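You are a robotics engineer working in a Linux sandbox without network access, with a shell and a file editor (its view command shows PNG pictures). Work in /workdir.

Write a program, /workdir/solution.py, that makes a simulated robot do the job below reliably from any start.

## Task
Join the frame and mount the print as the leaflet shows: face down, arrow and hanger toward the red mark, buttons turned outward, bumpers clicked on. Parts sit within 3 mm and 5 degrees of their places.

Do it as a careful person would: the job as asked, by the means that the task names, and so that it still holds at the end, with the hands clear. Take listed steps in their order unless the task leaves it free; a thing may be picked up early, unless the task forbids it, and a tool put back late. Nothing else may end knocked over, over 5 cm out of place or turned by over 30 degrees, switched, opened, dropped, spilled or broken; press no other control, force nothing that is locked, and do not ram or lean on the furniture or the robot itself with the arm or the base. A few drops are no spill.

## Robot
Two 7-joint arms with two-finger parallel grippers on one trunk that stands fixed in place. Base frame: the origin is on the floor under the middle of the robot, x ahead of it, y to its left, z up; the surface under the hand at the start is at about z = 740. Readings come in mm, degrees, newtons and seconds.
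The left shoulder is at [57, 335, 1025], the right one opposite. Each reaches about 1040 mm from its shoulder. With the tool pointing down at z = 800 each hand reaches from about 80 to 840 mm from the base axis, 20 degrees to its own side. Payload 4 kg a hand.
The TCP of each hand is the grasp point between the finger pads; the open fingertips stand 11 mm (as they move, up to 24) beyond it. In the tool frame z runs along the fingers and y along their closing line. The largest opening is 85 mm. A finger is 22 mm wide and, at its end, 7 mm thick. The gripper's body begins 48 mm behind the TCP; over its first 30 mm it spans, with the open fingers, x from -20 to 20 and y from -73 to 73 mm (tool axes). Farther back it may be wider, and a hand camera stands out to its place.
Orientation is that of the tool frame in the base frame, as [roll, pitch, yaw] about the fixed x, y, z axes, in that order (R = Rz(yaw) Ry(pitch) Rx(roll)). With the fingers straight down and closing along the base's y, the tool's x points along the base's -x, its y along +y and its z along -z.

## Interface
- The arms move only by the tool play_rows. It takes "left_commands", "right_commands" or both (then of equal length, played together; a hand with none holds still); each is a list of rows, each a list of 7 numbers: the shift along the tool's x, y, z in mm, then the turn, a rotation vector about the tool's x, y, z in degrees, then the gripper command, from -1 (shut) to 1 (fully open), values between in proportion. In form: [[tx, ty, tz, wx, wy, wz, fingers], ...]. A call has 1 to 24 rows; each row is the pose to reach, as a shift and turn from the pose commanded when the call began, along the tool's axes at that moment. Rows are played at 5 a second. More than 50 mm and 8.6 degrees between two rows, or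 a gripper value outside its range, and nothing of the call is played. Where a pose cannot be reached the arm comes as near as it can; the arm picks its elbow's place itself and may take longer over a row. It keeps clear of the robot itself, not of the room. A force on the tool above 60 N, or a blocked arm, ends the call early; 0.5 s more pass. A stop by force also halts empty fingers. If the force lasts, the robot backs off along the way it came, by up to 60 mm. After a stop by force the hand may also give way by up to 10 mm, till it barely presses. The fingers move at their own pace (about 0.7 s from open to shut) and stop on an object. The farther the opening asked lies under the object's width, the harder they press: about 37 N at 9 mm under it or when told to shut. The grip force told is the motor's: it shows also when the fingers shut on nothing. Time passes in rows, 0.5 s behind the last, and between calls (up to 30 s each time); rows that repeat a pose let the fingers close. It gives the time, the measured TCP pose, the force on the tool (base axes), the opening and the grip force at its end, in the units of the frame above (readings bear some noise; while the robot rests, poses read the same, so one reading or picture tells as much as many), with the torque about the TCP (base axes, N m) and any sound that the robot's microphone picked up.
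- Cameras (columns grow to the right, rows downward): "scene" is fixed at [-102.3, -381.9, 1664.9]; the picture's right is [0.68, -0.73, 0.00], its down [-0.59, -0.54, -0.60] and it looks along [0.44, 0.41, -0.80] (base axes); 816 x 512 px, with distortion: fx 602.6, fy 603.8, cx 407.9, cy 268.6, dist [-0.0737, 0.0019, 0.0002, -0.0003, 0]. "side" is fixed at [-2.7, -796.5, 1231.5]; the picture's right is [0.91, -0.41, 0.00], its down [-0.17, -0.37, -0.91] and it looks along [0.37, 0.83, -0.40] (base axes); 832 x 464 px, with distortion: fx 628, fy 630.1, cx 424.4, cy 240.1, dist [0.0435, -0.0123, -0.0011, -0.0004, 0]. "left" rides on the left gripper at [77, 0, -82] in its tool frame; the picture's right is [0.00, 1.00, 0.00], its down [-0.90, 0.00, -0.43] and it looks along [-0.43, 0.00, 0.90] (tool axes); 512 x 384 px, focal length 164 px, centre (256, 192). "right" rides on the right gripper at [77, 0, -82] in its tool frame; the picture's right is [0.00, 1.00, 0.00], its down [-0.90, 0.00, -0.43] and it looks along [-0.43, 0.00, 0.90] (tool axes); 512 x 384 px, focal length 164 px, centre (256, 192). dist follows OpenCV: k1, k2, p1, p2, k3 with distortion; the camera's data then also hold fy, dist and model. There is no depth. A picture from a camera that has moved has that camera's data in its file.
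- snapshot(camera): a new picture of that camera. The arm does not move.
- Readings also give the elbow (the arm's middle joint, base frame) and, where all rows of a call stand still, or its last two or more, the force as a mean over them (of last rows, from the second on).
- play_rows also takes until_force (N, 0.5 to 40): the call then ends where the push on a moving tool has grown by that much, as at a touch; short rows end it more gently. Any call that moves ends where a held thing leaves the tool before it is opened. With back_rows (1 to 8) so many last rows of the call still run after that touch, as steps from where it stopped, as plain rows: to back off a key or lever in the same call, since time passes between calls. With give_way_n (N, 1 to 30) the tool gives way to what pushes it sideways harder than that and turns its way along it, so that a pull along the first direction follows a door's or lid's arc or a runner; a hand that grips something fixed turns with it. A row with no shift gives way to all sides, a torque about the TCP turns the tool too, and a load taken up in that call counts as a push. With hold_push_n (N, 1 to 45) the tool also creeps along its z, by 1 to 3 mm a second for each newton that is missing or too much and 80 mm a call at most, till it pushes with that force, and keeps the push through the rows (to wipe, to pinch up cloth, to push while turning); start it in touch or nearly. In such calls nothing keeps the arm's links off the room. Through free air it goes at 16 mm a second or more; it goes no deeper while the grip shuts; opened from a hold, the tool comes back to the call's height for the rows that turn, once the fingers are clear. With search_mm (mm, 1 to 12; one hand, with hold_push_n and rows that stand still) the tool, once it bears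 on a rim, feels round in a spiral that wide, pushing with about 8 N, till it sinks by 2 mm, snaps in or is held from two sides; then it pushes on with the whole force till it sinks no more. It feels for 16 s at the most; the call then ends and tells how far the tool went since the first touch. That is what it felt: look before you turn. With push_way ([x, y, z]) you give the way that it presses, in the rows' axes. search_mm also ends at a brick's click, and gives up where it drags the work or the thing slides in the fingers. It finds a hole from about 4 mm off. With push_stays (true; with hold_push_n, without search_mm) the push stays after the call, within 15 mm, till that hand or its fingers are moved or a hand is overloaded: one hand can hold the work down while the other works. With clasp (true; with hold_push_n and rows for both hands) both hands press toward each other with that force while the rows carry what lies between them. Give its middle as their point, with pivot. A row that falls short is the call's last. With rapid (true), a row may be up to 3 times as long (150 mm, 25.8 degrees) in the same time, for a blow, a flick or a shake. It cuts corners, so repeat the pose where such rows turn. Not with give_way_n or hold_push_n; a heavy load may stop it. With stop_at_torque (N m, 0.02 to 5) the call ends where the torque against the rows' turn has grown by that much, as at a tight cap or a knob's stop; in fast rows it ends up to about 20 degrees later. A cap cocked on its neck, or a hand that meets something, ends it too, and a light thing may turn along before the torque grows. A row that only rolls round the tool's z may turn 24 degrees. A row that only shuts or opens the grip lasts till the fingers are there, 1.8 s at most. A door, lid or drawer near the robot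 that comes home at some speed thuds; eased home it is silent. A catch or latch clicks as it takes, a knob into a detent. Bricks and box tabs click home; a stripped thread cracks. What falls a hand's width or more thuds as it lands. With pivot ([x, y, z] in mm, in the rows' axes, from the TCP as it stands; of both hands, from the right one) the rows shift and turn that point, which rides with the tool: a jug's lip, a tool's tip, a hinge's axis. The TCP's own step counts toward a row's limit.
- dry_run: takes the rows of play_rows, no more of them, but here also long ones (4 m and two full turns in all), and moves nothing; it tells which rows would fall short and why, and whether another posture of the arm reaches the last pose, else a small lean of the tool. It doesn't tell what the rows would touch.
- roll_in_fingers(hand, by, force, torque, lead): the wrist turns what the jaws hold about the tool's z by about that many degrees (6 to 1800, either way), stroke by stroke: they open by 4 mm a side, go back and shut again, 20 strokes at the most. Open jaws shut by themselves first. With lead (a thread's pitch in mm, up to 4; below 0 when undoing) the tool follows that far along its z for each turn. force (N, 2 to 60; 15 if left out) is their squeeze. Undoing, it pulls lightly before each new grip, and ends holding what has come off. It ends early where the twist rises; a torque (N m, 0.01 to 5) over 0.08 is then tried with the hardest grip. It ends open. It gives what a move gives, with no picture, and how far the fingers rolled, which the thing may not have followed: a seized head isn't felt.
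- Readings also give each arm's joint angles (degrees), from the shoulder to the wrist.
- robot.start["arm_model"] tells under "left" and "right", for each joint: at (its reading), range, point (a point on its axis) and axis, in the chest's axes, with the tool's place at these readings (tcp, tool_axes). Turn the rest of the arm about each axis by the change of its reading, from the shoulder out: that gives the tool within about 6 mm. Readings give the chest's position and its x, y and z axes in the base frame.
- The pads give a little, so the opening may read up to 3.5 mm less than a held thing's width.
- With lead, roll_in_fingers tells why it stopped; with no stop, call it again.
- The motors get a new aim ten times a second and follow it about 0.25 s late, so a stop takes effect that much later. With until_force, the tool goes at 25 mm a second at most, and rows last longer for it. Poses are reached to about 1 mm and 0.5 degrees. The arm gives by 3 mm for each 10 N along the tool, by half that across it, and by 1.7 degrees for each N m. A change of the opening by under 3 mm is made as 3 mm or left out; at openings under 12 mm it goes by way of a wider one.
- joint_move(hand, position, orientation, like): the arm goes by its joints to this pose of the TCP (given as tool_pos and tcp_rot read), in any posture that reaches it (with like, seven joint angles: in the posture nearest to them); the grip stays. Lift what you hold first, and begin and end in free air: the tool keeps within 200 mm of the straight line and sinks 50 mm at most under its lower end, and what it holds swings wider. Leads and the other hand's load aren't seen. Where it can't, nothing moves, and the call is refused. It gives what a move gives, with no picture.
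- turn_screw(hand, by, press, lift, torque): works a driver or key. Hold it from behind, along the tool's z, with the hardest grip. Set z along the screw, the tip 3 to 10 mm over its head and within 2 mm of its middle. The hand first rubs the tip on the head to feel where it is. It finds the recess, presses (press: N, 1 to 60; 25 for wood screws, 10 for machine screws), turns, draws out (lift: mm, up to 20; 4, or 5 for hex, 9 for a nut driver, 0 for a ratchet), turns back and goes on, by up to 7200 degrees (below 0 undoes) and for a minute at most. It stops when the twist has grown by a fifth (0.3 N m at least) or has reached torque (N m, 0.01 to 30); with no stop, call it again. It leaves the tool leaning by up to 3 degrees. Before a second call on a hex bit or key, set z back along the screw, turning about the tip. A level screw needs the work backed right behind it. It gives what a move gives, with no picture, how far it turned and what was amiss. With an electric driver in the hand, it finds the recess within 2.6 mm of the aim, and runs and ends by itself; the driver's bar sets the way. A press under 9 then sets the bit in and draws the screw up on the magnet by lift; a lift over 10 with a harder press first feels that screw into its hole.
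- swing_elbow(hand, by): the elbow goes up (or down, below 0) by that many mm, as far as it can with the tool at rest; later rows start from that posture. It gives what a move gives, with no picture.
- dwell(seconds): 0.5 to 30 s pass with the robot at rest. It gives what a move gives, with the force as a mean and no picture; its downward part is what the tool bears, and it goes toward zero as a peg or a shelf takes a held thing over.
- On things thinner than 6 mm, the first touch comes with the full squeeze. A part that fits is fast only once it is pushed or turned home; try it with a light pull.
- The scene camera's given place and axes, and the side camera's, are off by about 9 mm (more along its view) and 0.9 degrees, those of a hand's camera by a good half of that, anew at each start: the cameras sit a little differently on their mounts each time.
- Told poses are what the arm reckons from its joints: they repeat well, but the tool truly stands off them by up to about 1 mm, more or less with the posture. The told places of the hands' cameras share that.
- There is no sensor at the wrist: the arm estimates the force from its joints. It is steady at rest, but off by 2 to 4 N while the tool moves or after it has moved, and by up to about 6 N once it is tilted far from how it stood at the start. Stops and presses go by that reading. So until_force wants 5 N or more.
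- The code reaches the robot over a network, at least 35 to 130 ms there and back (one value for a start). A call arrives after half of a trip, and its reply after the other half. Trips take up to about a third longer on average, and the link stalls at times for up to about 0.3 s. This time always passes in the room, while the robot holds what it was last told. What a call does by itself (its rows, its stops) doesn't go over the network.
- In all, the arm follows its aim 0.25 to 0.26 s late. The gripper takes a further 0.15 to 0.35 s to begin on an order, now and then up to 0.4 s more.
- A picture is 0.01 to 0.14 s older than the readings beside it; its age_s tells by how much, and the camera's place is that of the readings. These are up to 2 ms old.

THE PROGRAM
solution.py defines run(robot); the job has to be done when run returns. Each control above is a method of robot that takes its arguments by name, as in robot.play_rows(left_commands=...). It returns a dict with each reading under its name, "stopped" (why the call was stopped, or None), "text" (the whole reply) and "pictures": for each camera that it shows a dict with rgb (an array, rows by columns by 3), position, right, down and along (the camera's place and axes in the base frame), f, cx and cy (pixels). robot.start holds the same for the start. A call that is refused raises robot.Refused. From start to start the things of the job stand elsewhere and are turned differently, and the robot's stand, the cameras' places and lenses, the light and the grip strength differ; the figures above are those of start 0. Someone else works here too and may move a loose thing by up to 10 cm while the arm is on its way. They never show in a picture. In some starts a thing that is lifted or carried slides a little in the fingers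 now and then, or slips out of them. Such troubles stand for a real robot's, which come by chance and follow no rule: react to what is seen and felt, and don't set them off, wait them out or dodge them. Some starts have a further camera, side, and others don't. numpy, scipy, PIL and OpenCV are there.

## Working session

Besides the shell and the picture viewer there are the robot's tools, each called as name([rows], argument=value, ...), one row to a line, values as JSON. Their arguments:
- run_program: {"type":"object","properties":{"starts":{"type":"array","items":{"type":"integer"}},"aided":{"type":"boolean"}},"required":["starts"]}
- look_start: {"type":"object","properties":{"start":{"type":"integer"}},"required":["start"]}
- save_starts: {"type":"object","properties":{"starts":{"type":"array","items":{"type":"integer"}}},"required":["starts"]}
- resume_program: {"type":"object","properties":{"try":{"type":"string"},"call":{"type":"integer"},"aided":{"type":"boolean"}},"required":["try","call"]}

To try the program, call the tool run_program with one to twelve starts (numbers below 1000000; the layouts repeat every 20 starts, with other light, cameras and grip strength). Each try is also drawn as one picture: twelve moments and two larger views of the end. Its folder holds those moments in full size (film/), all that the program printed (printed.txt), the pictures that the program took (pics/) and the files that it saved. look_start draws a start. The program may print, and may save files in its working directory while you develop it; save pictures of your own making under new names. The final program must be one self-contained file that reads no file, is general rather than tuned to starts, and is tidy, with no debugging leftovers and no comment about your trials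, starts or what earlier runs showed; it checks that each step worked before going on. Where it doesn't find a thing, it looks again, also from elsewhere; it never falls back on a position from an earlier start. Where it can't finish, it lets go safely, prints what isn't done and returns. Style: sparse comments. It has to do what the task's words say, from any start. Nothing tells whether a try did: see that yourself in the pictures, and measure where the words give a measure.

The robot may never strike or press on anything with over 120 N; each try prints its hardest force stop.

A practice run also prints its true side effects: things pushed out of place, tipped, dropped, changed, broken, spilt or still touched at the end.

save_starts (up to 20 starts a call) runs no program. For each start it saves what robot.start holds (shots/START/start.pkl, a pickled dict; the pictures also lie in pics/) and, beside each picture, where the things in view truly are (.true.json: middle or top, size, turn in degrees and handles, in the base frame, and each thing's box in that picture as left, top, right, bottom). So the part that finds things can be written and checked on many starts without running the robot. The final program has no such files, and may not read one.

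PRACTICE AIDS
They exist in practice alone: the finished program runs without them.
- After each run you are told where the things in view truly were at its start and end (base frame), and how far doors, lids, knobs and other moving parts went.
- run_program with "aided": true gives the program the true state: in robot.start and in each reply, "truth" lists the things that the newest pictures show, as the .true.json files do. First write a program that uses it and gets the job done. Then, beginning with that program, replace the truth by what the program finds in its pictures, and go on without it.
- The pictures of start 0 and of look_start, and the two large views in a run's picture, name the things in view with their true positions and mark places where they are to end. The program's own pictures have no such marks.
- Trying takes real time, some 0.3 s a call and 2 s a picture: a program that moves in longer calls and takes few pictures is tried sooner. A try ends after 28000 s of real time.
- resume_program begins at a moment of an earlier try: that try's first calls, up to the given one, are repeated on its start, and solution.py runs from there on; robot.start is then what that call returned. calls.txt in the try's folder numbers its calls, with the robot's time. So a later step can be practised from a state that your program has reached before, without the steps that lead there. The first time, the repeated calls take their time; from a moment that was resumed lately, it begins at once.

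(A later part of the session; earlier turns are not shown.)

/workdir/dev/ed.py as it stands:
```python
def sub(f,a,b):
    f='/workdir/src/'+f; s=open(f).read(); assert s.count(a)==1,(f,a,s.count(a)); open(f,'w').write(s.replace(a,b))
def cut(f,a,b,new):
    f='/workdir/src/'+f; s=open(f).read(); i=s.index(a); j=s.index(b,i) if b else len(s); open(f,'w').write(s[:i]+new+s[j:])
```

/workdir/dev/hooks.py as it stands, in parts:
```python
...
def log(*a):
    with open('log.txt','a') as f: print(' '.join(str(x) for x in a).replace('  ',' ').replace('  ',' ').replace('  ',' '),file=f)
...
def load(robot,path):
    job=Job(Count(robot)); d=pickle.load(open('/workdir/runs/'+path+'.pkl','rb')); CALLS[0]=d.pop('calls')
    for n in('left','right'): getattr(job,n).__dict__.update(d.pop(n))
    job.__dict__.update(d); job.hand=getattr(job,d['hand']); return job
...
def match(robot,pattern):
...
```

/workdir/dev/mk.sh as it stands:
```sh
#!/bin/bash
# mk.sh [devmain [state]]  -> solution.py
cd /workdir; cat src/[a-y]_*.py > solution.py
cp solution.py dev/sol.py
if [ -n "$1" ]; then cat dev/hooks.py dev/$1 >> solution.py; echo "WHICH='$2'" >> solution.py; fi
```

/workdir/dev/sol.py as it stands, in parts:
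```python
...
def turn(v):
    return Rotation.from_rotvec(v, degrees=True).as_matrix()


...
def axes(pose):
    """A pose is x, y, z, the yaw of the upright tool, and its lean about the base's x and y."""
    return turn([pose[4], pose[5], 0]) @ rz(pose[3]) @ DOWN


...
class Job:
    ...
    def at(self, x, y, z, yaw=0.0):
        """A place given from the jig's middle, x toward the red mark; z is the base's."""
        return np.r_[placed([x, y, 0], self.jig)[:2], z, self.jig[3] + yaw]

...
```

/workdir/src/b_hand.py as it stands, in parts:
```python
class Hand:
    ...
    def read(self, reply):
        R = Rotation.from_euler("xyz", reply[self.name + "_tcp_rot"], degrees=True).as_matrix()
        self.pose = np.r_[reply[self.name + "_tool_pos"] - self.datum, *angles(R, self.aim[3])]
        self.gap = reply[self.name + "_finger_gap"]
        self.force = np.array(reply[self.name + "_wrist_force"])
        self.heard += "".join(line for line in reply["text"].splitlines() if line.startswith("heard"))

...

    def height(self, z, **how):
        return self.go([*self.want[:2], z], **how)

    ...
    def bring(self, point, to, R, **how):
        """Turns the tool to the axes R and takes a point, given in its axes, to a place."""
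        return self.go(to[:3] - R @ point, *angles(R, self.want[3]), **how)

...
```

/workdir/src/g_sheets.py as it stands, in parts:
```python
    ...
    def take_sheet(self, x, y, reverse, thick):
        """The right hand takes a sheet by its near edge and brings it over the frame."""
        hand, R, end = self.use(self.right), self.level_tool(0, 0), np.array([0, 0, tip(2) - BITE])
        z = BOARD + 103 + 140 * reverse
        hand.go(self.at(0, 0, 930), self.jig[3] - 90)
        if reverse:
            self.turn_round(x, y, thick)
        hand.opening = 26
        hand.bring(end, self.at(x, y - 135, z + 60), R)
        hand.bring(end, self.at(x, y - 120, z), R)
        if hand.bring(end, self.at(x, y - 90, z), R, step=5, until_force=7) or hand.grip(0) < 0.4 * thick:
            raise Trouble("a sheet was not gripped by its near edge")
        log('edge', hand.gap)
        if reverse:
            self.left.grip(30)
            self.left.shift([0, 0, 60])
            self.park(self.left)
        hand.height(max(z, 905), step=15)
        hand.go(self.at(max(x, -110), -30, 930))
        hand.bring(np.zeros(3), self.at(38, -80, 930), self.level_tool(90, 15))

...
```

```bash
cd /workdir/dev; cat > fk.py <<'E'
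from off import *
st=pickle.load(open('../shots/0/start.pkl','rb')); M=st['arm_model']['right']
def fk(q):
    R=np.eye(3); t=np.zeros(3); pts=[]
    for p,a,q0,qq in zip(M['point'],M['axis'],M['at'],q):
        p=np.array(p); pts.append(R@p+t); Rj=turn(np.array(a)*(qq-q0)); t=R@(p-Rj@p)+t; R=R@Rj
    c=np.array(st['chest position'])
    A=np.array(M['tool_axes']); 
    return R@np.array(M['tcp'])+t+c, R@A.T, np.array(pts)+c
if __name__=='__main__':
    p,R,_=fk([-43,87,-81,115,21,19,-16]); print(p,R[:,2],axes([456,-31,930,-180,75,0])[:,2])
    for a in ([-29,78,-50,134,84,-40,22],[-35,92,-61,139,66,-25,45],[-41,107,-81,125,40,5,68]):
        b=np.array([-43,87,-81,115,21,19,-16]); print()
        for t in np.linspace(0,1,6):
            p,R,pts=fk(a+t*(b-np.array(a))); C=p+np.array([[27,0,190],[-103,0,190],[-103,0,10]])@R.T
            print(p.round(),C.round().ravel(),'elbow',pts[3].round())
E
python3 fk.py
```

```text
[454.93 -30.   926.67] [-0.01  0.96 -0.26] [ 0.    0.97 -0.26]

[336.  18. 935.] [334. 208. 963. 335. 208. 833. 337.  28. 832.] elbow [ 415. -536. 1117.]
[393.  16. 901.] [419. 207. 901. 386. 192. 776. 369.  15. 800.] elbow [ 407. -555. 1105.]
[434.   6. 878.] [477. 191. 853. 407. 174. 745. 380.   2. 789.] elbow [ 397. -573. 1092.]
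[455.  -7. 871.] [503. 173. 828. 402. 162. 748. 376.  -7. 805.] elbow [ 386. -591. 1079.]
[461. -19. 886.] [502. 161. 833. 379. 157. 791. 364. -12. 850.] elbow [ 373. -608. 1066.]
[455. -30. 927.] [481. 153. 876. 351. 153. 877. 352. -21. 924.] elbow [ 360. -624. 1053.]

[309.  19. 932.] [309. 209. 960. 309. 210. 830. 308.  30. 829.] elbow [ 400. -578. 1016.]
[350.  17. 903.] [364. 208. 907. 327. 195. 783. 321.  17. 803.] elbow [ 393. -588. 1023.]
[386.   8. 887.] [411. 198. 870. 338. 180. 764. 329.   4. 801.] elbow [ 385. -598. 1031.]
[415.  -3. 885.] [446. 183. 851. 343. 167. 774. 334.  -6. 821.] elbow [ 377. -607. 1038.]
[438. -16. 898.] [469. 167. 853. 346. 159. 812. 341. -13. 863.] elbow [ 369. -616. 1046.]
[455. -30. 927.] [481. 153. 876. 351. 153. 877. 352. -21. 924.] elbow [ 360. -624. 1053.]

[390.  18. 933.] [392. 208. 962. 390. 210. 832. 389.  30. 830.] elbow [ 358. -603.  908.]
[403.  11. 925.] [412. 202. 940. 371. 195. 817. 370.  15. 827.] elbow [ 362. -610.  936.]
[417.   1. 920.] [432. 193. 920. 355. 180. 816. 356.   1. 837.] elbow [ 363. -616.  965.]
[430.  -9. 919.] [450. 181. 902. 345. 168. 828. 346. -10. 858.] elbow [ 364. -620.  995.]
[443. -19. 921.] [467. 168. 887. 343. 158. 849. 345. -17. 888.] elbow [ 363. -623. 1024.]
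[455. -30. 927.] [481. 153. 876. 351. 153. 877. 352. -21. 924.] elbow [ 360. -624. 1053.]
```

```bash
cd /workdir/dev && python3 - <<'E'
from ed import *
sub('b_hand.py','''        self.gap = reply[self.name + "_finger_gap"]
''','''        self.gap, self.elbow = reply[self.name + "_finger_gap"], reply[self.name + "_elbow"][2]
''')
sub('b_hand.py','''    def height(self''','''    def lower_elbow(self, z):
        if self.elbow > z + 20:
            self.read(self.robot.swing_elbow(hand=self.name, by=float(z - self.elbow)))

    def height(self''')
sub('g_sheets.py','''        hand.bring(np.zeros(3), self.at(38''','''        hand.lower_elbow(920)  # with a high elbow the wrist would flip over in the roll
        hand.bring(np.zeros(3), self.at(38''')
E
cd ..; dev/mk.sh none.py; cat > dev/st.py <<'E'
import sys,glob,re,numpy as np
for r in sorted(glob.glob(f'/workdir/runs/{sys.argv[1]}_*')):
    L=open(r+'/log.txt').read().split('\n'); ph=[l for l in L if l.startswith('STATE')]
    c=lambda p:sum(l.startswith(p) for l in L)
    ex=[float(l.split(']')[1].split()[0]) for l in L if l.startswith('examined')]
    fl=sum(1 for l in L if re.match(r'#\d+ r',l) and ' 0. 0. ] err' in l and int(l.split('q [')[-1].strip(' ]').split()[5])<0)
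    print(r[14:],'calls',[int(l.split()[3]) for l in ph],'held',c('held'),'exam',len(ex),'min %.2f'%min([e for e in ex if e>0] or [0]),'grip',c('grip'),'sweep',c('sweep'),'button',c('button'),'stray',c('stray'),'flip',fl,'short',sum('out of reach' in l for l in L))
    for l in L:
        if l.startswith('!!') or 'Error' in l: print('    ',l[:260])
    p=open(r+'/printed.txt').read().strip()
    if p: print('    >',p[-200:])
E
```

```text
(no output)
```

run_program(starts=[24,37,77,80,43,31,22,29,35,26,28,25])

```text
start 24: the program ran to its end; ended at 886 s after 604 calls; force stops 0; side effects: none; picture: runs/040_start24/film.png
truly, at the start (base frame, mm): long moulding middle [515.0, -150.0, 761.0], turned -90.0 degrees; long moulding middle [354.0, -198.0, 761.0], turned -88.0 degrees; short moulding middle [435.0, -150.0, 761.0], turned -90.0 degrees; short moulding middle [281.0, -196.0, 761.0], turned 80.0 degrees; butterfly key middle [267.0, 301.0, 758.0], turned 160.0 degrees; butterfly key middle [286.0, 214.0, 758.0], turned 17.0 degrees; butterfly key middle [283.0, 163.0, 758.0], turned -140.0 degrees; butterfly key middle [284.0, 90.0, 758.0], turned 97.0 degrees; acrylic sheet middle [252.0, 445.0, 817.0], turned -90.0 degrees; large window mount middle [338.0, 445.0, 817.0], turned -90.0 degrees; river print middle [423.0, 445.0, 817.0], turned 90.0 degrees; buttoned back middle [507.0, 445.0, 817.0], turned -90.0 degrees; wall bumper middle [306.0, 310.0, 757.0], turned 31.0 degrees; wall bumper middle [252.0, 125.0, 757.0], turned -90.0 degrees; upper left frame button middle [504.0, 483.0, 871.0], turned to -0.0 degrees (shut 90.0, open 0.0); upper right frame button middle [504.0, 403.0, 871.0], turned to -0.0 degrees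 (shut 90.0, open 0.0)
truly, at the end (base frame, mm): long moulding middle [340.0, 151.0, 771.0], turned -90.0 degrees; long moulding middle [495.0, 151.0, 771.0], turned 90.0 degrees; short moulding middle [417.0, 253.0, 771.0], turned -180.0 degrees; short moulding middle [418.0, 49.0, 771.0], turned 0.0 degrees; butterfly key middle [267.0, 301.0, 758.0], turned 160.0 degrees; butterfly key middle [499.0, 45.0, 775.0], turned 45.0 degrees; butterfly key middle [336.0, 257.0, 775.0], turned -136.0 degrees; butterfly key middle [499.0, 257.0, 775.0], turned 135.0 degrees; acrylic sheet middle [252.0, 445.0, 817.0], turned -90.0 degrees; large window mount middle [338.0, 445.0, 817.0], turned -90.0 degrees; river print middle [423.0, 445.0, 817.0], turned 90.0 degrees; buttoned back middle [507.0, 445.0, 817.0], turned -90.0 degrees; wall bumper middle [306.0, 310.0, 757.0], turned 31.0 degrees; wall bumper middle [252.0, 125.0, 757.0], turned -90.0 degrees; upper right frame button middle [502.0, 403.0, 871.0], turned to -0.0 degrees (shut 90.0, open 0.0); upper left frame button middle [502.0, 483.0, 871.0], turned to -0.0 degrees (shut 90.0, open 0.0)
truly, parts that move: upper left frame button turns from 90 (shut) to 0 (open) degrees: -0 at the start, -0 to -0 on the way, -0 at the end; upper right frame button turns from 90 (shut) to 0 (open) degrees: -0 at the start, -0 to -0 on the way, -0 at the end; right frame button turns from 90 (shut) to 0 (open) degrees: -0 at the start, -0 to -0 on the way, 0 at the end; left frame button turns from 90 (shut) to 0 (open) degrees: 0 at the start, 0 to 0 on the way, 0 at the end
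Stopped, as a key was not found. Not done: pressing in the keys, laying in the acrylic, laying in the mount, laying in the print, laying in the back, turning the buttons, clicking on the bumpers.

start 37: the program ran to its end; ended at 165 s after 117 calls; force stops 0; side effects: none; picture: runs/040_start37/film.png
truly, at the start (base frame, mm): long moulding middle [583.0, -296.0, 761.0], turned 97.0 degrees; long moulding middle [405.0, -250.0, 761.0], turned -90.0 degrees; short moulding middle [485.0, -250.0, 761.0], turned -90.0 degrees; short moulding middle [287.0, -275.0, 761.0], turned 126.0 degrees; butterfly key middle [302.0, 180.0, 758.0], turned -90.0 degrees; butterfly key middle [302.0, 130.0, 758.0], turned -90.0 degrees; butterfly key middle [330.0, 168.0, 758.0], turned 102.0 degrees; butterfly key middle [327.0, -109.0, 758.0], turned 85.0 degrees; acrylic sheet middle [302.0, 345.0, 817.0], turned -90.0 degrees; large window mount middle [388.0, 345.0, 817.0], turned -90.0 degrees; river print middle [473.0, 345.0, 817.0], turned 90.0 degrees; buttoned back middle [557.0, 345.0, 817.0], turned -90.0 degrees; wall bumper middle [406.0, -105.0, 757.0], turned -77.0 degrees; wall bumper middle [337.0, -66.0, 757.0], turned 57.0 degrees; upper right frame button middle [554.0, 303.0, 871.0], turned to -0.0 degrees (shut 90.0, open 0.0); right frame button middle [555.0, 266.0, 815.0], turned to 0.0 degrees (shut 90.0, open 0.0)
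truly, at the end (base frame, mm): long moulding middle [583.0, -296.0, 761.0], turned 97.0 degrees; long moulding middle [544.0, 51.0, 771.0], turned 90.0 degrees; short moulding middle [485.0, -250.0, 761.0], turned -90.0 degrees; short moulding middle [287.0, -275.0, 761.0], turned 126.0 degrees; butterfly key middle [302.0, 180.0, 758.0], turned -90.0 degrees; butterfly key middle [302.0, 130.0, 758.0], turned -90.0 degrees; butterfly key middle [330.0, 168.0, 758.0], turned 102.0 degrees; butterfly key middle [327.0, -109.0, 758.0], turned 85.0 degrees; large window mount middle [388.0, 345.0, 817.0], turned -90.0 degrees; river print middle [473.0, 345.0, 817.0], turned 90.0 degrees; buttoned back middle [557.0, 345.0, 817.0], turned -90.0 degrees; wall bumper middle [406.0, -105.0, 757.0], turned -77.0 degrees; wall bumper middle [337.0, -66.0, 757.0], turned 57.0 degrees; upper left frame button middle [554.0, 383.0, 871.0], turned to -0.0 degrees (shut 90.0, open 0.0); upper right frame button middle [554.0, 303.0, 871.0], turned to -0.0 degrees (shut 90.0, open 0.0); left frame button middle [555.0, 424.0, 819.0], turned to 0.0 degrees (shut 90.0, open 0.0)
truly, parts that move: upper right frame button turns from 90 (shut) to 0 (open) degrees: -0 at the start, -0 to -0 on the way, -0 at the end; right frame button turns from 90 (shut) to 0 (open) degrees: 0 at the start, 0 to 0 on the way, 0 at the end; upper left frame button turns from 90 (shut) to 0 (open) degrees: -0 at the start, -0 to -0 on the way, -0 at the end; left frame button turns from 90 (shut) to 0 (open) degrees: 0 at the start, 0 to 0 on the way, 0 at the end
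Stopped, as a moulding was not found. Not done: laying the mouldings, pressing in the keys, laying in the acrylic, laying in the mount, laying in the print, laying in the back, turning the buttons, clicking on the bumpers.

start 77: the program ran to its end; ended at 1148 s after 852 calls; force stops 0; side effects: none; picture: runs/040_start77/film.png
truly, at the start (base frame, mm): long moulding middle [583.0, -296.0, 761.0], turned 97.0 degrees; long moulding middle [405.0, -250.0, 761.0], turned -90.0 degrees; short moulding middle [485.0, -250.0, 761.0], turned -90.0 degrees; short moulding middle [287.0, -275.0, 761.0], turned 126.0 degrees; butterfly key middle [302.0, 180.0, 758.0], turned -90.0 degrees; butterfly key middle [302.0, 130.0, 758.0], turned -90.0 degrees; butterfly key middle [330.0, 168.0, 758.0], turned 102.0 degrees; butterfly key middle [327.0, -109.0, 758.0], turned 85.0 degrees; acrylic sheet middle [302.0, 345.0, 817.0], turned -90.0 degrees; large window mount middle [388.0, 345.0, 817.0], turned -90.0 degrees; river print middle [473.0, 345.0, 817.0], turned 90.0 degrees; buttoned back middle [557.0, 345.0, 817.0], turned -90.0 degrees; wall bumper middle [406.0, -105.0, 757.0], turned -77.0 degrees; wall bumper middle [337.0, -66.0, 757.0], turned 57.0 degrees; upper right frame button middle [554.0, 303.0, 871.0], turned to -0.0 degrees (shut 90.0, open 0.0); right frame button middle [555.0, 266.0, 815.0], turned to 0.0 degrees (shut 90.0, open 0.0)
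truly, at the end (base frame, mm): long moulding middle [390.0, 50.0, 771.0], turned -90.0 degrees; long moulding middle [545.0, 51.0, 771.0], turned 90.0 degrees; short moulding middle [467.0, 153.0, 771.0], turned -180.0 degrees; short moulding middle [468.0, -52.0, 771.0], turned 0.0 degrees; butterfly key middle [549.0, -55.0, 775.0], turned -134.0 degrees; butterfly key middle [548.0, 157.0, 775.0], turned -42.0 degrees; butterfly key middle [387.0, -56.0, 775.0], turned 135.0 degrees; butterfly key middle [386.0, 156.0, 775.0], turned 46.0 degrees; acrylic sheet middle [467.0, 52.0, 768.0], turned -90.0 degrees; large window mount middle [467.0, 52.0, 770.0], turned -90.0 degrees; river print middle [467.0, 52.0, 771.0], turned -90.0 degrees; buttoned back middle [469.0, 51.0, 776.0], turned -90.0 degrees; wall bumper middle [431.0, -17.0, 780.0], turned -73.0 degrees; wall bumper middle [430.0, 119.0, 780.0], turned 51.0 degrees; left frame button middle [468.0, 132.0, 779.0], turned to 90.0 degrees (shut 90.0, open 0.0); baby t-shirt middle [735.0, 421.0, 775.0], its own corners (two of the hem, then the upper outer ends) [[767.0, 443.0, 745.0], [785.0, 374.0, 745.0], [774.0, 359.0, 745.0], [671.0, 469.0, 745.0]], the middle of its top edge [732.0, 377.0, 782.0], 22% lying open
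truly, parts that move: upper right frame button turns from 90 (shut) to 0 (open) degrees: -0 at the start, -0 to 90 on the way, 90 at the end; right frame button turns from 90 (shut) to 0 (open) degrees: 0 at the start, 0 to 90 on the way, 90 at the end; upper left frame button turns from 90 (shut) to 0 (open) degrees: -0 at the start, -0 to 90 on the way, 90 at the end; lower right frame button turns from 90 (shut) to 0 (open) degrees: 0 at the start, 0 to 90 on the way, 90 at the end; lower left frame button turns from 90 (shut) to 0 (open) degrees: 0 at the start, 0 to 90 on the way, 90 at the end; left frame button turns from 90 (shut) to 0 (open) degrees: 0 at the start, 0 to 90 on the way, 90 at the end

start 80: the program ran to its end; ended at 1045 s after 767 calls; force stops 0; side effects: none; picture: runs/040_start80/film.png
truly, at the start (base frame, mm): long moulding middle [515.0, -250.0, 761.0], turned -90.0 degrees; long moulding middle [355.0, -250.0, 761.0], turned -90.0 degrees; short moulding middle [435.0, -250.0, 761.0], turned -90.0 degrees; short moulding middle [285.0, -215.0, 761.0], turned 96.0 degrees; butterfly key middle [283.0, 99.0, 758.0], turned -40.0 degrees; butterfly key middle [429.0, 209.0, 758.0], turned -117.0 degrees; butterfly key middle [257.0, 43.0, 758.0], turned 26.0 degrees; butterfly key middle [252.0, -80.0, 758.0], turned -90.0 degrees; acrylic sheet middle [252.0, 345.0, 817.0], turned -90.0 degrees; large window mount middle [338.0, 345.0, 817.0], turned -90.0 degrees; river print middle [423.0, 345.0, 817.0], turned 90.0 degrees; buttoned back middle [507.0, 345.0, 817.0], turned -90.0 degrees; wall bumper middle [252.0, 75.0, 757.0], turned -90.0 degrees; wall bumper middle [282.0, 4.0, 757.0], turned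 -77.0 degrees; upper right frame button middle [504.0, 303.0, 871.0], turned to -0.0 degrees (shut 90.0, open 0.0); right frame button middle [505.0, 266.0, 815.0], turned to 0.0 degrees (shut 90.0, open 0.0)
truly, at the end (base frame, mm): long moulding middle [495.0, 50.0, 771.0], turned 90.0 degrees; long moulding middle [340.0, 50.0, 771.0], turned -90.0 degrees; short moulding middle [418.0, 153.0, 771.0], turned 180.0 degrees; short moulding middle [417.0, -52.0, 771.0], turned 0.0 degrees; butterfly key middle [337.0, 157.0, 775.0], turned 45.0 degrees; butterfly key middle [498.0, -56.0, 775.0], turned -136.0 degrees; butterfly key middle [336.0, -55.0, 775.0], turned -45.0 degrees; butterfly key middle [499.0, 156.0, 775.0], turned -46.0 degrees; acrylic sheet middle [418.0, 51.0, 768.0], turned -90.0 degrees; large window mount middle [417.0, 51.0, 770.0], turned -90.0 degrees; river print middle [417.0, 51.0, 771.0], turned -90.0 degrees; buttoned back middle [418.0, 51.0, 776.0], turned -90.0 degrees; wall bumper middle [380.0, -17.0, 780.0], turned -132.0 degrees; wall bumper middle [379.0, 119.0, 780.0], turned -107.0 degrees; baby t-shirt middle [685.0, 421.0, 775.0], its own corners (two of the hem, then the upper outer ends) [[717.0, 443.0, 745.0], [735.0, 374.0, 745.0], [724.0, 359.0, 745.0], [621.0, 469.0, 745.0]], the middle of its top edge [682.0, 377.0, 782.0], 22% lying open; card tray middle [685.0, 420.0, 767.0], turned 90.0 degrees
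truly, parts that move: upper right frame button turns from 90 (shut) to 0 (open) degrees: -0 at the start, -0 to 90 on the way, 90 at the end; right frame button turns from 90 (shut) to 0 (open) degrees: 0 at the start, 0 to 90 on the way, 90 at the end; upper left frame button turns from 90 (shut) to 0 (open) degrees: -0 at the start, -0 to 90 on the way, 90 at the end; lower right frame button turns from 90 (shut) to 0 (open) degrees: 0 at the start, 0 to 90 on the way, 90 at the end; lower left frame button turns from 90 (shut) to 0 (open) degrees: 0 at the start, 0 to 90 on the way, 90 at the end; left frame button turns from 90 (shut) to 0 (open) degrees: 0 at the start, 0 to 90 on the way, 90 at the end

start 43: the program ran to its end; ended at 1111 s after 829 calls; force stops 0; side effects: none; picture: runs/040_start43/film.png
truly, at the start (base frame, mm): long moulding middle [527.0, -221.0, 761.0], turned 90.0 degrees; long moulding middle [355.0, -150.0, 761.0], turned -90.0 degrees; short moulding middle [435.0, -150.0, 761.0], turned -90.0 degrees; short moulding middle [275.0, -150.0, 761.0], turned -90.0 degrees; butterfly key middle [275.0, 230.0, 758.0], turned -87.0 degrees; butterfly key middle [280.0, 308.0, 758.0], turned -43.0 degrees; butterfly key middle [289.0, 93.0, 758.0], turned -70.0 degrees; butterfly key middle [283.0, 55.0, 758.0], turned -152.0 degrees; acrylic sheet middle [252.0, 445.0, 817.0], turned -90.0 degrees; large window mount middle [338.0, 445.0, 817.0], turned -90.0 degrees; river print middle [423.0, 445.0, 817.0], turned 90.0 degrees; buttoned back middle [507.0, 445.0, 817.0], turned -90.0 degrees; wall bumper middle [281.0, -5.0, 757.0], turned 167.0 degrees; wall bumper middle [275.0, 140.0, 757.0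], turned -17.0 degrees; upper right frame button middle [504.0, 403.0, 871.0], turned to -0.0 degrees (shut 90.0, open 0.0); right frame button middle [505.0, 366.0, 815.0], turned to 0.0 degrees (shut 90.0, open 0.0)
truly, at the end (base frame, mm): long moulding middle [340.0, 150.0, 771.0], turned -90.0 degrees; long moulding middle [494.0, 150.0, 771.0], turned 90.0 degrees; short moulding middle [417.0, 252.0, 771.0], turned 180.0 degrees; short moulding middle [417.0, 48.0, 771.0], turned 0.0 degrees; butterfly key middle [336.0, 256.0, 775.0], turned -134.0 degrees; butterfly key middle [336.0, 44.0, 775.0], turned -44.0 degrees; butterfly key middle [498.0, 44.0, 775.0], turned 48.0 degrees; butterfly key middle [498.0, 256.0, 775.0], turned 135.0 degrees; acrylic sheet middle [416.0, 151.0, 768.0], turned -90.0 degrees; large window mount middle [416.0, 151.0, 770.0], turned -90.0 degrees; river print middle [416.0, 151.0, 771.0], turned -90.0 degrees; buttoned back middle [417.0, 149.0, 776.0], turned -90.0 degrees; wall bumper middle [378.0, 217.0, 780.0], turned 125.0 degrees; wall bumper middle [379.0, 81.0, 780.0], turned -63.0 degrees; left frame button middle [416.0, 230.0, 779.0], turned to 90.0 degrees (shut 90.0, open 0.0); upper left frame button middle [472.0, 189.0, 779.0], turned to 90.0 degrees (shut 90.0, open 0.0)
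truly, parts that move: upper right frame button turns from 90 (shut) to 0 (open) degrees: -0 at the start, -0 to 90 on the way, 90 at the end; right frame button turns from 90 (shut) to 0 (open) degrees: 0 at the start, 0 to 90 on the way, 90 at the end; upper left frame button turns from 90 (shut) to 0 (open) degrees: -0 at the start, -0 to 90 on the way, 90 at the end; lower right frame button turns from 90 (shut) to 0 (open) degrees: 0 at the start, 0 to 90 on the way, 90 at the end; left frame button turns from 90 (shut) to 0 (open) degrees: 0 at the start, 0 to 90 on the way, 90 at the end; lower left frame button turns from 90 (shut) to 0 (open) degrees: 0 at the start, 0 to 90 on the way, 90 at the end

start 31: the program ran to its end; ended at 248 s after 185 calls; force stops 0; side effects: none; picture: runs/040_start31/film.png
truly, at the start (base frame, mm): long moulding middle [515.0, -250.0, 761.0], turned -90.0 degrees; long moulding middle [355.0, -250.0, 761.0], turned -90.0 degrees; short moulding middle [435.0, -250.0, 761.0], turned -90.0 degrees; short moulding middle [249.0, -316.0, 761.0], turned -56.0 degrees; butterfly key middle [426.0, -105.0, 758.0], turned 38.0 degrees; butterfly key middle [279.0, 206.0, 758.0], turned -174.0 degrees; butterfly key middle [277.0, 71.0, 758.0], turned 27.0 degrees; butterfly key middle [256.0, -108.0, 758.0], turned 174.0 degrees; acrylic sheet middle [252.0, 345.0, 817.0], turned -90.0 degrees; large window mount middle [338.0, 345.0, 817.0], turned -90.0 degrees; river print middle [423.0, 345.0, 817.0], turned 90.0 degrees; buttoned back middle [508.0, 345.0, 817.0], turned -90.0 degrees; wall bumper middle [284.0, 151.0, 757.0], turned 9.0 degrees; wall bumper middle [287.0, 7.0, 757.0],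 turned -49.0 degrees; upper right frame button middle [504.0, 303.0, 871.0], turned to -0.0 degrees (shut 90.0, open 0.0); right frame button middle [505.0, 266.0, 815.0], turned to 0.0 degrees (shut 90.0, open 0.0)
truly, at the end (base frame, mm): long moulding middle [478.0, -267.0, 761.0], turned -90.0 degrees; long moulding middle [495.0, 51.0, 771.0], turned 90.0 degrees; short moulding middle [435.0, -250.0, 761.0], turned -90.0 degrees; short moulding middle [249.0, -316.0, 761.0], turned -56.0 degrees; butterfly key middle [426.0, -105.0, 758.0], turned 38.0 degrees; butterfly key middle [279.0, 206.0, 758.0], turned -174.0 degrees; butterfly key middle [277.0, 71.0, 758.0], turned 27.0 degrees; butterfly key middle [256.0, -108.0, 758.0], turned 174.0 degrees; acrylic sheet middle [252.0, 345.0, 817.0], turned -90.0 degrees; large window mount middle [338.0, 345.0, 817.0], turned -90.0 degrees; river print middle [423.0, 345.0, 817.0], turned 90.0 degrees; buttoned back middle [507.0, 345.0, 817.0], turned -90.0 degrees; wall bumper middle [284.0, 151.0, 757.0], turned 9.0 degrees; wall bumper middle [287.0, 7.0, 757.0], turned -49.0 degrees; upper left frame button middle [503.0, 383.0, 871.0], turned to -0.0 degrees (shut 90.0, open 0.0); upper right frame button middle [503.0, 303.0, 871.0], turned to -0.0 degrees (shut 90.0, open 0.0)
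truly, parts that move: upper right frame button turns from 90 (shut) to 0 (open) degrees: -0 at the start, -0 to -0 on the way, -0 at the end; right frame button turns from 90 (shut) to 0 (open) degrees: 0 at the start, 0 to 0 on the way, 0 at the end; upper left frame button turns from 90 (shut) to 0 (open) degrees: -0 at the start, -0 to -0 on the way, -0 at the end
Stopped, as a moulding was not found. Not done: laying the mouldings, pressing in the keys, laying in the acrylic, laying in the mount, laying in the print, laying in the back, turning the buttons, clicking on the bumpers.

start 22: the program ran to its end; ended at 1057 s after 745 calls; force stops 0; side effects: none; picture: runs/040_start22/film.png
truly, at the start (base frame, mm): long moulding middle [511.0, -306.0, 761.0], turned 105.0 degrees; long moulding middle [355.0, -250.0, 761.0], turned -90.0 degrees; short moulding middle [435.0, -250.0, 761.0], turned -90.0 degrees; short moulding middle [266.0, -183.0, 761.0], turned -92.0 degrees; butterfly key middle [252.0, 180.0, 758.0], turned -90.0 degrees; butterfly key middle [280.0, 16.0, 758.0], turned -66.0 degrees; butterfly key middle [284.0, 108.0, 758.0], turned 30.0 degrees; butterfly key middle [286.0, -33.0, 758.0], turned -19.0 degrees; acrylic sheet middle [252.0, 345.0, 817.0], turned -90.0 degrees; large window mount middle [338.0, 345.0, 817.0], turned -90.0 degrees; river print middle [423.0, 345.0, 817.0], turned 90.0 degrees; buttoned back middle [508.0, 345.0, 817.0], turned -90.0 degrees; wall bumper middle [252.0, 75.0, 757.0], turned -90.0 degrees; wall bumper middle [252.0, 25.0, 757.0], turned -90.0 degrees; upper right frame button middle [504.0, 303.0, 871.0], turned to -0.0 degrees (shut 90.0, open 0.0); upper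 left frame button middle [504.0, 383.0, 871.0], turned to -0.0 degrees (shut 90.0, open 0.0)
truly, at the end (base frame, mm): long moulding middle [340.0, 49.0, 771.0], turned -90.0 degrees; long moulding middle [495.0, 49.0, 771.0], turned 90.0 degrees; short moulding middle [418.0, 152.0, 771.0], turned 180.0 degrees; short moulding middle [418.0, -53.0, 771.0], turned 0.0 degrees; butterfly key middle [499.0, -57.0, 775.0], turned -135.0 degrees; butterfly key middle [499.0, 155.0, 775.0], turned -45.0 degrees; butterfly key middle [337.0, -56.0, 775.0], turned -44.0 degrees; butterfly key middle [337.0, 156.0, 775.0], turned 44.0 degrees; acrylic sheet middle [417.0, 51.0, 768.0], turned -90.0 degrees; large window mount middle [417.0, 51.0, 770.0], turned -90.0 degrees; river print middle [417.0, 51.0, 771.0], turned -90.0 degrees; buttoned back middle [419.0, 48.0, 776.0], turned -90.0 degrees; wall bumper middle [381.0, 116.0, 780.0], turned -132.0 degrees; wall bumper middle [381.0, -20.0, 780.0], turned -132.0 degrees; baby t-shirt middle [685.0, 420.0, 775.0], its own corners (two of the hem, then the upper outer ends) [[717.0, 443.0, 745.0], [735.0, 373.0, 745.0], [724.0, 359.0, 745.0], [621.0, 469.0, 745.0]], the middle of its top edge [682.0, 377.0, 782.0], 22% lying open; card tray middle [685.0, 420.0, 767.0], turned 90.0 degrees
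truly, parts that move: upper right frame button turns from 90 (shut) to 0 (open) degrees: -0 at the start, -0 to 89.9 on the way, 89.9 at the end; upper left frame button turns from 90 (shut) to 0 (open) degrees: -0 at the start, -0 to 90 on the way, 90 at the end; right frame button turns from 90 (shut) to 0 (open) degrees: 0 at the start, 0 to 89.7 on the way, 89.7 at the end; lower right frame button turns from 90 (shut) to 0 (open) degrees: 0 at the start, 0 to 90 on the way, 90 at the end; lower left frame button turns from 90 (shut) to 0 (open) degrees: 0 at the start, 0 to 89.8 on the way, 89.8 at the end; left frame button turns from 90 (shut) to 0 (open) degrees: 0 at the start, 0 to 90 on the way, 90 at the end

start 29: the program ran to its end; ended at 262 s after 172 calls; force stops 0; side effects: none; picture: runs/040_start29/film.png
truly, at the start (base frame, mm): long moulding middle [527.0, -314.0, 761.0], turned -85.0 degrees; long moulding middle [355.0, -250.0, 761.0], turned -90.0 degrees; short moulding middle [402.0, -298.0, 761.0], turned -90.0 degrees; short moulding middle [275.0, -250.0, 761.0], turned -90.0 degrees; butterfly key middle [265.0, 146.0, 758.0], turned 31.0 degrees; butterfly key middle [286.0, 111.0, 758.0], turned 103.0 degrees; butterfly key middle [282.0, -28.0, 758.0], turned -7.0 degrees; butterfly key middle [285.0, 47.0, 758.0], turned -70.0 degrees; acrylic sheet middle [252.0, 345.0, 817.0], turned -90.0 degrees; large window mount middle [338.0, 345.0, 817.0], turned -90.0 degrees; river print middle [423.0, 345.0, 817.0], turned 90.0 degrees; buttoned back middle [507.0, 345.0, 817.0], turned -90.0 degrees; wall bumper middle [263.0, -102.0, 757.0], turned 172.0 degrees; wall bumper middle [252.0, 25.0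, 757.0], turned -90.0 degrees; upper right frame button middle [504.0, 303.0, 871.0], turned to -0.0 degrees (shut 90.0, open 0.0); right frame button middle [505.0, 266.0, 815.0], turned to -0.0 degrees (shut 90.0, open 0.0)
truly, at the end (base frame, mm): long moulding middle [339.0, 49.0, 771.0], turned -90.0 degrees; long moulding middle [494.0, 50.0, 771.0], turned 90.0 degrees; short moulding middle [417.0, 151.0, 771.0], turned -180.0 degrees; short moulding middle [275.0, -250.0, 761.0], turned -90.0 degrees; butterfly key middle [265.0, 146.0, 758.0], turned 31.0 degrees; butterfly key middle [286.0, 111.0, 758.0], turned 103.0 degrees; butterfly key middle [282.0, -28.0, 758.0], turned -7.0 degrees; butterfly key middle [285.0, 47.0, 758.0], turned -70.0 degrees; acrylic sheet middle [252.0, 345.0, 817.0], turned -90.0 degrees; large window mount middle [338.0, 345.0, 817.0], turned -90.0 degrees; river print middle [423.0, 345.0, 817.0], turned 90.0 degrees; buttoned back middle [507.0, 345.0, 817.0], turned -90.0 degrees; wall bumper middle [263.0, -102.0, 757.0], turned 172.0 degrees; wall bumper middle [252.0, 25.0, 757.0], turned -90.0 degrees; upper left frame button middle [503.0, 383.0, 871.0], turned to -0.0 degrees (shut 90.0, open 0.0); upper right frame button middle [503.0, 303.0, 871.0], turned to -0.0 degrees (shut 90.0, open 0.0)
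truly, parts that move: upper right frame button turns from 90 (shut) to 0 (open) degrees: -0 at the start, -0 to -0 on the way, -0 at the end; right frame button turns from 90 (shut) to 0 (open) degrees: -0 at the start, -0 to -0 on the way, 0 at the end; upper left frame button turns from 90 (shut) to 0 (open) degrees: -0 at the start, -0 to -0 on the way, -0 at the end; left frame button turns from 90 (shut) to 0 (open) degrees: 0 at the start, 0 to 0 on the way, 0 at the end
Stopped, as a moulding was not found. Not done: laying the mouldings, pressing in the keys, laying in the acrylic, laying in the mount, laying in the print, laying in the back, turning the buttons, clicking on the bumpers.

start 35: the program ran to its end; ended at 268 s after 184 calls; force stops 0; side effects: none; picture: runs/040_start35/film.png
truly, at the start (base frame, mm): long moulding middle [569.0, -258.0, 760.0], turned 77.0 degrees; long moulding middle [355.0, -200.0, 761.0], turned -90.0 degrees; short moulding middle [408.0, -148.0, 761.0], turned 91.0 degrees; short moulding middle [269.0, -289.0, 761.0], turned 65.0 degrees; butterfly key middle [331.0, 259.0, 758.0], turned 0.0 degrees; butterfly key middle [279.0, 186.0, 758.0], turned -25.0 degrees; butterfly key middle [268.0, 16.0, 758.0], turned 50.0 degrees; butterfly key middle [550.0, 13.0, 758.0], turned 10.0 degrees; acrylic sheet middle [252.0, 395.0, 817.0], turned -90.0 degrees; large window mount middle [338.0, 395.0, 817.0], turned -90.0 degrees; river print middle [423.0, 395.0, 817.0], turned 90.0 degrees; buttoned back middle [508.0, 395.0, 817.0], turned -90.0 degrees; wall bumper middle [260.0, 155.0, 757.0], turned 27.0 degrees; wall bumper middle [264.0, 91.0, 757.0], turned 163.0 degrees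; upper right frame button middle [504.0, 353.0, 871.0], turned to -0.0 degrees (shut 90.0, open 0.0); right frame button middle [505.0, 316.0, 815.0], turned to -0.0 degrees (shut 90.0, open 0.0)
truly, at the end (base frame, mm): long moulding middle [340.0, 99.0, 771.0], turned -90.0 degrees; long moulding middle [494.0, 100.0, 771.0], turned 90.0 degrees; short moulding middle [417.0, 201.0, 771.0], turned -180.0 degrees; short moulding middle [269.0, -289.0, 761.0], turned 65.0 degrees; butterfly key middle [331.0, 259.0, 758.0], turned 0.0 degrees; butterfly key middle [279.0, 186.0, 758.0], turned -25.0 degrees; butterfly key middle [268.0, 16.0, 758.0], turned 50.0 degrees; butterfly key middle [550.0, 13.0, 758.0], turned 10.0 degrees; acrylic sheet middle [252.0, 395.0, 817.0], turned -90.0 degrees; large window mount middle [338.0, 395.0, 817.0], turned -90.0 degrees; river print middle [423.0, 395.0, 817.0], turned 90.0 degrees; buttoned back middle [507.0, 395.0, 817.0], turned -90.0 degrees; wall bumper middle [260.0, 155.0, 757.0], turned 27.0 degrees; wall bumper middle [264.0, 91.0, 757.0], turned 163.0 degrees; upper left frame button middle [503.0, 433.0, 871.0], turned to -0.0 degrees (shut 90.0, open 0.0); upper right frame button middle [503.0, 353.0, 871.0], turned to -0.0 degrees (shut 90.0, open 0.0)
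truly, parts that move: upper right frame button turns from 90 (shut) to 0 (open) degrees: -0 at the start, -0 to -0 on the way, -0 at the end; right frame button turns from 90 (shut) to 0 (open) degrees: -0 at the start, -0 to -0 on the way, 0 at the end; upper left frame button turns from 90 (shut) to 0 (open) degrees: -0 at the start, -0 to -0 on the way, -0 at the end
Stopped, as a moulding was not found. Not done: laying the mouldings, pressing in the keys, laying in the acrylic, laying in the mount, laying in the print, laying in the back, turning the buttons, clicking on the bumpers.

start 26: the program ran to its end; ended at 271 s after 169 calls; force stops 0; side effects: none; picture: runs/040_start26/film.png
truly, at the start (base frame, mm): long moulding middle [565.0, -350.0, 761.0], turned -90.0 degrees; long moulding middle [405.0, -350.0, 761.0], turned -90.0 degrees; short moulding middle [487.0, -448.0, 761.0], turned 89.0 degrees; short moulding middle [281.0, -281.0, 761.0], turned 102.0 degrees; butterfly key middle [310.0, 96.0, 758.0], turned -23.0 degrees; butterfly key middle [324.0, 26.0, 758.0], turned -63.0 degrees; butterfly key middle [333.0, -62.0, 758.0], turned 3.0 degrees; butterfly key middle [589.0, -207.0, 758.0], turned -127.0 degrees; acrylic sheet middle [302.0, 245.0, 817.0], turned -90.0 degrees; large window mount middle [388.0, 245.0, 817.0], turned -90.0 degrees; river print middle [473.0, 245.0, 817.0], turned 90.0 degrees; buttoned back middle [557.0, 245.0, 817.0], turned -90.0 degrees; wall bumper middle [339.0, -117.0, 757.0], turned 174.0 degrees; wall bumper middle [302.0, -8.0, 757.0], turned 0.0 degrees; upper right frame button middle [554.0, 203.0, 871.0], turned to -0.0 degrees (shut 90.0, open 0.0);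 right frame button middle [555.0, 166.0, 815.0], turned to 0.0 degrees (shut 90.0, open 0.0)
truly, at the end (base frame, mm): long moulding middle [390.0, -51.0, 771.0], turned -90.0 degrees; long moulding middle [544.0, -50.0, 771.0], turned 90.0 degrees; short moulding middle [467.0, 51.0, 771.0], turned -180.0 degrees; short moulding middle [281.0, -281.0, 761.0], turned 102.0 degrees; butterfly key middle [310.0, 96.0, 758.0], turned -23.0 degrees; butterfly key middle [324.0, 26.0, 758.0], turned -63.0 degrees; butterfly key middle [333.0, -62.0, 758.0], turned 3.0 degrees; butterfly key middle [589.0, -207.0, 758.0], turned -127.0 degrees; acrylic sheet middle [302.0, 245.0, 817.0], turned -90.0 degrees; large window mount middle [388.0, 245.0, 817.0], turned -90.0 degrees; river print middle [473.0, 245.0, 817.0], turned 90.0 degrees; buttoned back middle [557.0, 245.0, 817.0], turned -90.0 degrees; wall bumper middle [339.0, -117.0, 757.0], turned 174.0 degrees; wall bumper middle [302.0, -8.0, 757.0], turned 0.0 degrees; upper left frame button middle [553.0, 283.0, 871.0], turned to -0.0 degrees (shut 90.0, open 0.0); left frame button middle [555.0, 324.0, 819.0], turned to 0.0 degrees (shut 90.0, open 0.0)
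truly, parts that move: upper right frame button turns from 90 (shut) to 0 (open) degrees: -0 at the start, -0 to -0 on the way, -0 at the end; right frame button turns from 90 (shut) to 0 (open) degrees: 0 at the start, 0 to 0 on the way, 0 at the end; upper left frame button turns from 90 (shut) to 0 (open) degrees: -0 at the start, -0 to -0 on the way, -0 at the end; left frame button turns from 90 (shut) to 0 (open) degrees: 0 at the start, 0 to 0 on the way, 0 at the end
Stopped, as a moulding was not found. Not done: laying the mouldings, pressing in the keys, laying in the acrylic, laying in the mount, laying in the print, laying in the back, turning the buttons, clicking on the bumpers.

start 28: the program ran to its end; ended at 168 s after 112 calls; force stops 0; side effects: none; picture: runs/040_start28/film.png
truly, at the start (base frame, mm): long moulding middle [565.0, -150.0, 761.0], turned -90.0 degrees; long moulding middle [405.0, -150.0, 761.0], turned -90.0 degrees; short moulding middle [486.0, -156.0, 761.0], turned 77.0 degrees; short moulding middle [314.0, -216.0, 761.0], turned 105.0 degrees; butterfly key middle [323.0, 254.0, 758.0], turned 88.0 degrees; butterfly key middle [375.0, 308.0, 758.0], turned -27.0 degrees; butterfly key middle [335.0, 56.0, 758.0], turned -3.0 degrees; butterfly key middle [309.0, 210.0, 758.0], turned -162.0 degrees; acrylic sheet middle [302.0, 445.0, 817.0], turned -90.0 degrees; large window mount middle [388.0, 445.0, 817.0], turned -90.0 degrees; river print middle [473.0, 445.0, 817.0], turned 90.0 degrees; buttoned back middle [557.0, 445.0, 817.0], turned -90.0 degrees; wall bumper middle [343.0, -9.0, 757.0], turned 177.0 degrees; wall bumper middle [328.0, 88.0, 757.0], turned -87.0 degrees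; upper right frame button middle [554.0, 403.0, 871.0], turned to -0.0 degrees (shut 90.0, open 0.0); upper left frame button middle [554.0, 483.0, 871.0], turned to -0.0 degrees (shut 90.0, open 0.0)
truly, at the end (base frame, mm): long moulding middle [565.0, -150.0, 761.0], turned -90.0 degrees; long moulding middle [419.0, -177.0, 761.0], turned -90.0 degrees; short moulding middle [486.0, -156.0, 761.0], turned 77.0 degrees; short moulding middle [314.0, -216.0, 761.0], turned 105.0 degrees; butterfly key middle [323.0, 254.0, 758.0], turned 88.0 degrees; butterfly key middle [375.0, 308.0, 758.0], turned -27.0 degrees; butterfly key middle [335.0, 56.0, 758.0], turned -3.0 degrees; butterfly key middle [309.0, 210.0, 758.0], turned -162.0 degrees; acrylic sheet middle [302.0, 445.0, 817.0], turned -90.0 degrees; large window mount middle [388.0, 445.0, 817.0], turned -90.0 degrees; river print middle [473.0, 445.0, 817.0], turned 90.0 degrees; buttoned back middle [557.0, 445.0, 817.0], turned -90.0 degrees; wall bumper middle [343.0, -9.0, 757.0], turned 177.0 degrees; wall bumper middle [328.0, 88.0, 757.0], turned -87.0 degrees; upper right frame button middle [554.0, 403.0, 871.0], turned to -0.0 degrees (shut 90.0, open 0.0); upper left frame button middle [554.0, 483.0, 871.0], turned to -0.0 degrees (shut 90.0, open 0.0)
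truly, parts that move: upper right frame button turns from 90 (shut) to 0 (open) degrees: -0 at the start, -0 to -0 on the way, -0 at the end; upper left frame button turns from 90 (shut) to 0 (open) degrees: -0 at the start, -0 to -0 on the way, -0 at the end; right frame button turns from 90 (shut) to 0 (open) degrees: 0 at the start, 0 to 0 on the way, 0 at the end
Stopped, as a moulding was not found. Not done: laying the mouldings, pressing in the keys, laying in the acrylic, laying in the mount, laying in the print, laying in the back, turning the buttons, clicking on the bumpers.

start 25: the program ran to its end; ended at 1127 s after 802 calls; force stops 0; side effects: none; picture: runs/040_start25/film.png
truly, at the start (base frame, mm): long moulding middle [596.0, -341.0, 761.0], turned -120.0 degrees; long moulding middle [432.0, -268.0, 761.0], turned 93.0 degrees; short moulding middle [485.0, -300.0, 761.0], turned -90.0 degrees; short moulding middle [304.0, -382.0, 761.0], turned -76.0 degrees; butterfly key middle [424.0, 157.0, 758.0], turned 65.0 degrees; butterfly key middle [560.0, 160.0, 758.0], turned 83.0 degrees; butterfly key middle [341.0, -156.0, 758.0], turned 177.0 degrees; butterfly key middle [312.0, -94.0, 758.0], turned 51.0 degrees; acrylic sheet middle [302.0, 295.0, 817.0], turned -90.0 degrees; large window mount middle [388.0, 295.0, 817.0], turned -90.0 degrees; river print middle [473.0, 295.0, 817.0], turned 90.0 degrees; buttoned back middle [558.0, 295.0, 817.0], turned -90.0 degrees; wall bumper middle [335.0, 4.0, 757.0], turned 79.0 degrees; wall bumper middle [302.0, -25.0, 757.0], turned -90.0 degrees; upper right frame button middle [554.0, 253.0, 871.0], turned to -0.0 degrees (shut 90.0, open 0.0); right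 frame button middle [555.0, 216.0, 815.0], turned to 0.0 degrees (shut 90.0, open 0.0)
truly, at the end (base frame, mm): long moulding middle [391.0, 1.0, 771.0], turned -90.0 degrees; long moulding middle [545.0, 1.0, 771.0], turned 90.0 degrees; short moulding middle [468.0, 103.0, 771.0], turned 180.0 degrees; short moulding middle [468.0, -101.0, 771.0], turned 0.0 degrees; butterfly key middle [387.0, 107.0, 775.0], turned 45.0 degrees; butterfly key middle [549.0, -105.0, 775.0], turned 44.0 degrees; butterfly key middle [387.0, -105.0, 775.0], turned 136.0 degrees; butterfly key middle [549.0, 107.0, 775.0], turned 134.0 degrees; acrylic sheet middle [467.0, 2.0, 768.0], turned -90.0 degrees; large window mount middle [467.0, 2.0, 770.0], turned -90.0 degrees; river print middle [467.0, 2.0, 771.0], turned -90.0 degrees; buttoned back middle [468.0, 1.0, 776.0], turned -90.0 degrees; wall bumper middle [430.0, 68.0, 780.0], turned 65.0 degrees; wall bumper middle [430.0, -68.0, 780.0], turned -132.0 degrees; baby t-shirt middle [735.0, 370.0, 775.0], its own corners (two of the hem, then the upper outer ends) [[767.0, 393.0, 745.0], [785.0, 323.0, 745.0], [774.0, 309.0, 745.0], [671.0, 419.0, 745.0]], the middle of its top edge [732.0, 327.0, 782.0], 22% lying open
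truly, parts that move: upper right frame button turns from 90 (shut) to 0 (open) degrees: -0 at the start, -0 to 90 on the way, 90 at the end; right frame button turns from 90 (shut) to 0 (open) degrees: 0 at the start, 0 to 90 on the way, 90 at the end; upper left frame button turns from 90 (shut) to 0 (open) degrees: -0 at the start, -0 to 90 on the way, 90 at the end; left frame button turns from 90 (shut) to 0 (open) degrees: 0 at the start, 0 to 90 on the way, 90 at the end; lower right frame button turns from 90 (shut) to 0 (open) degrees: 0 at the start, 0 to 90 on the way, 90 at the end; lower left frame button turns from 90 (shut) to 0 (open) degrees: 0 at the start, 0 to 90 on the way, 90 at the end
```

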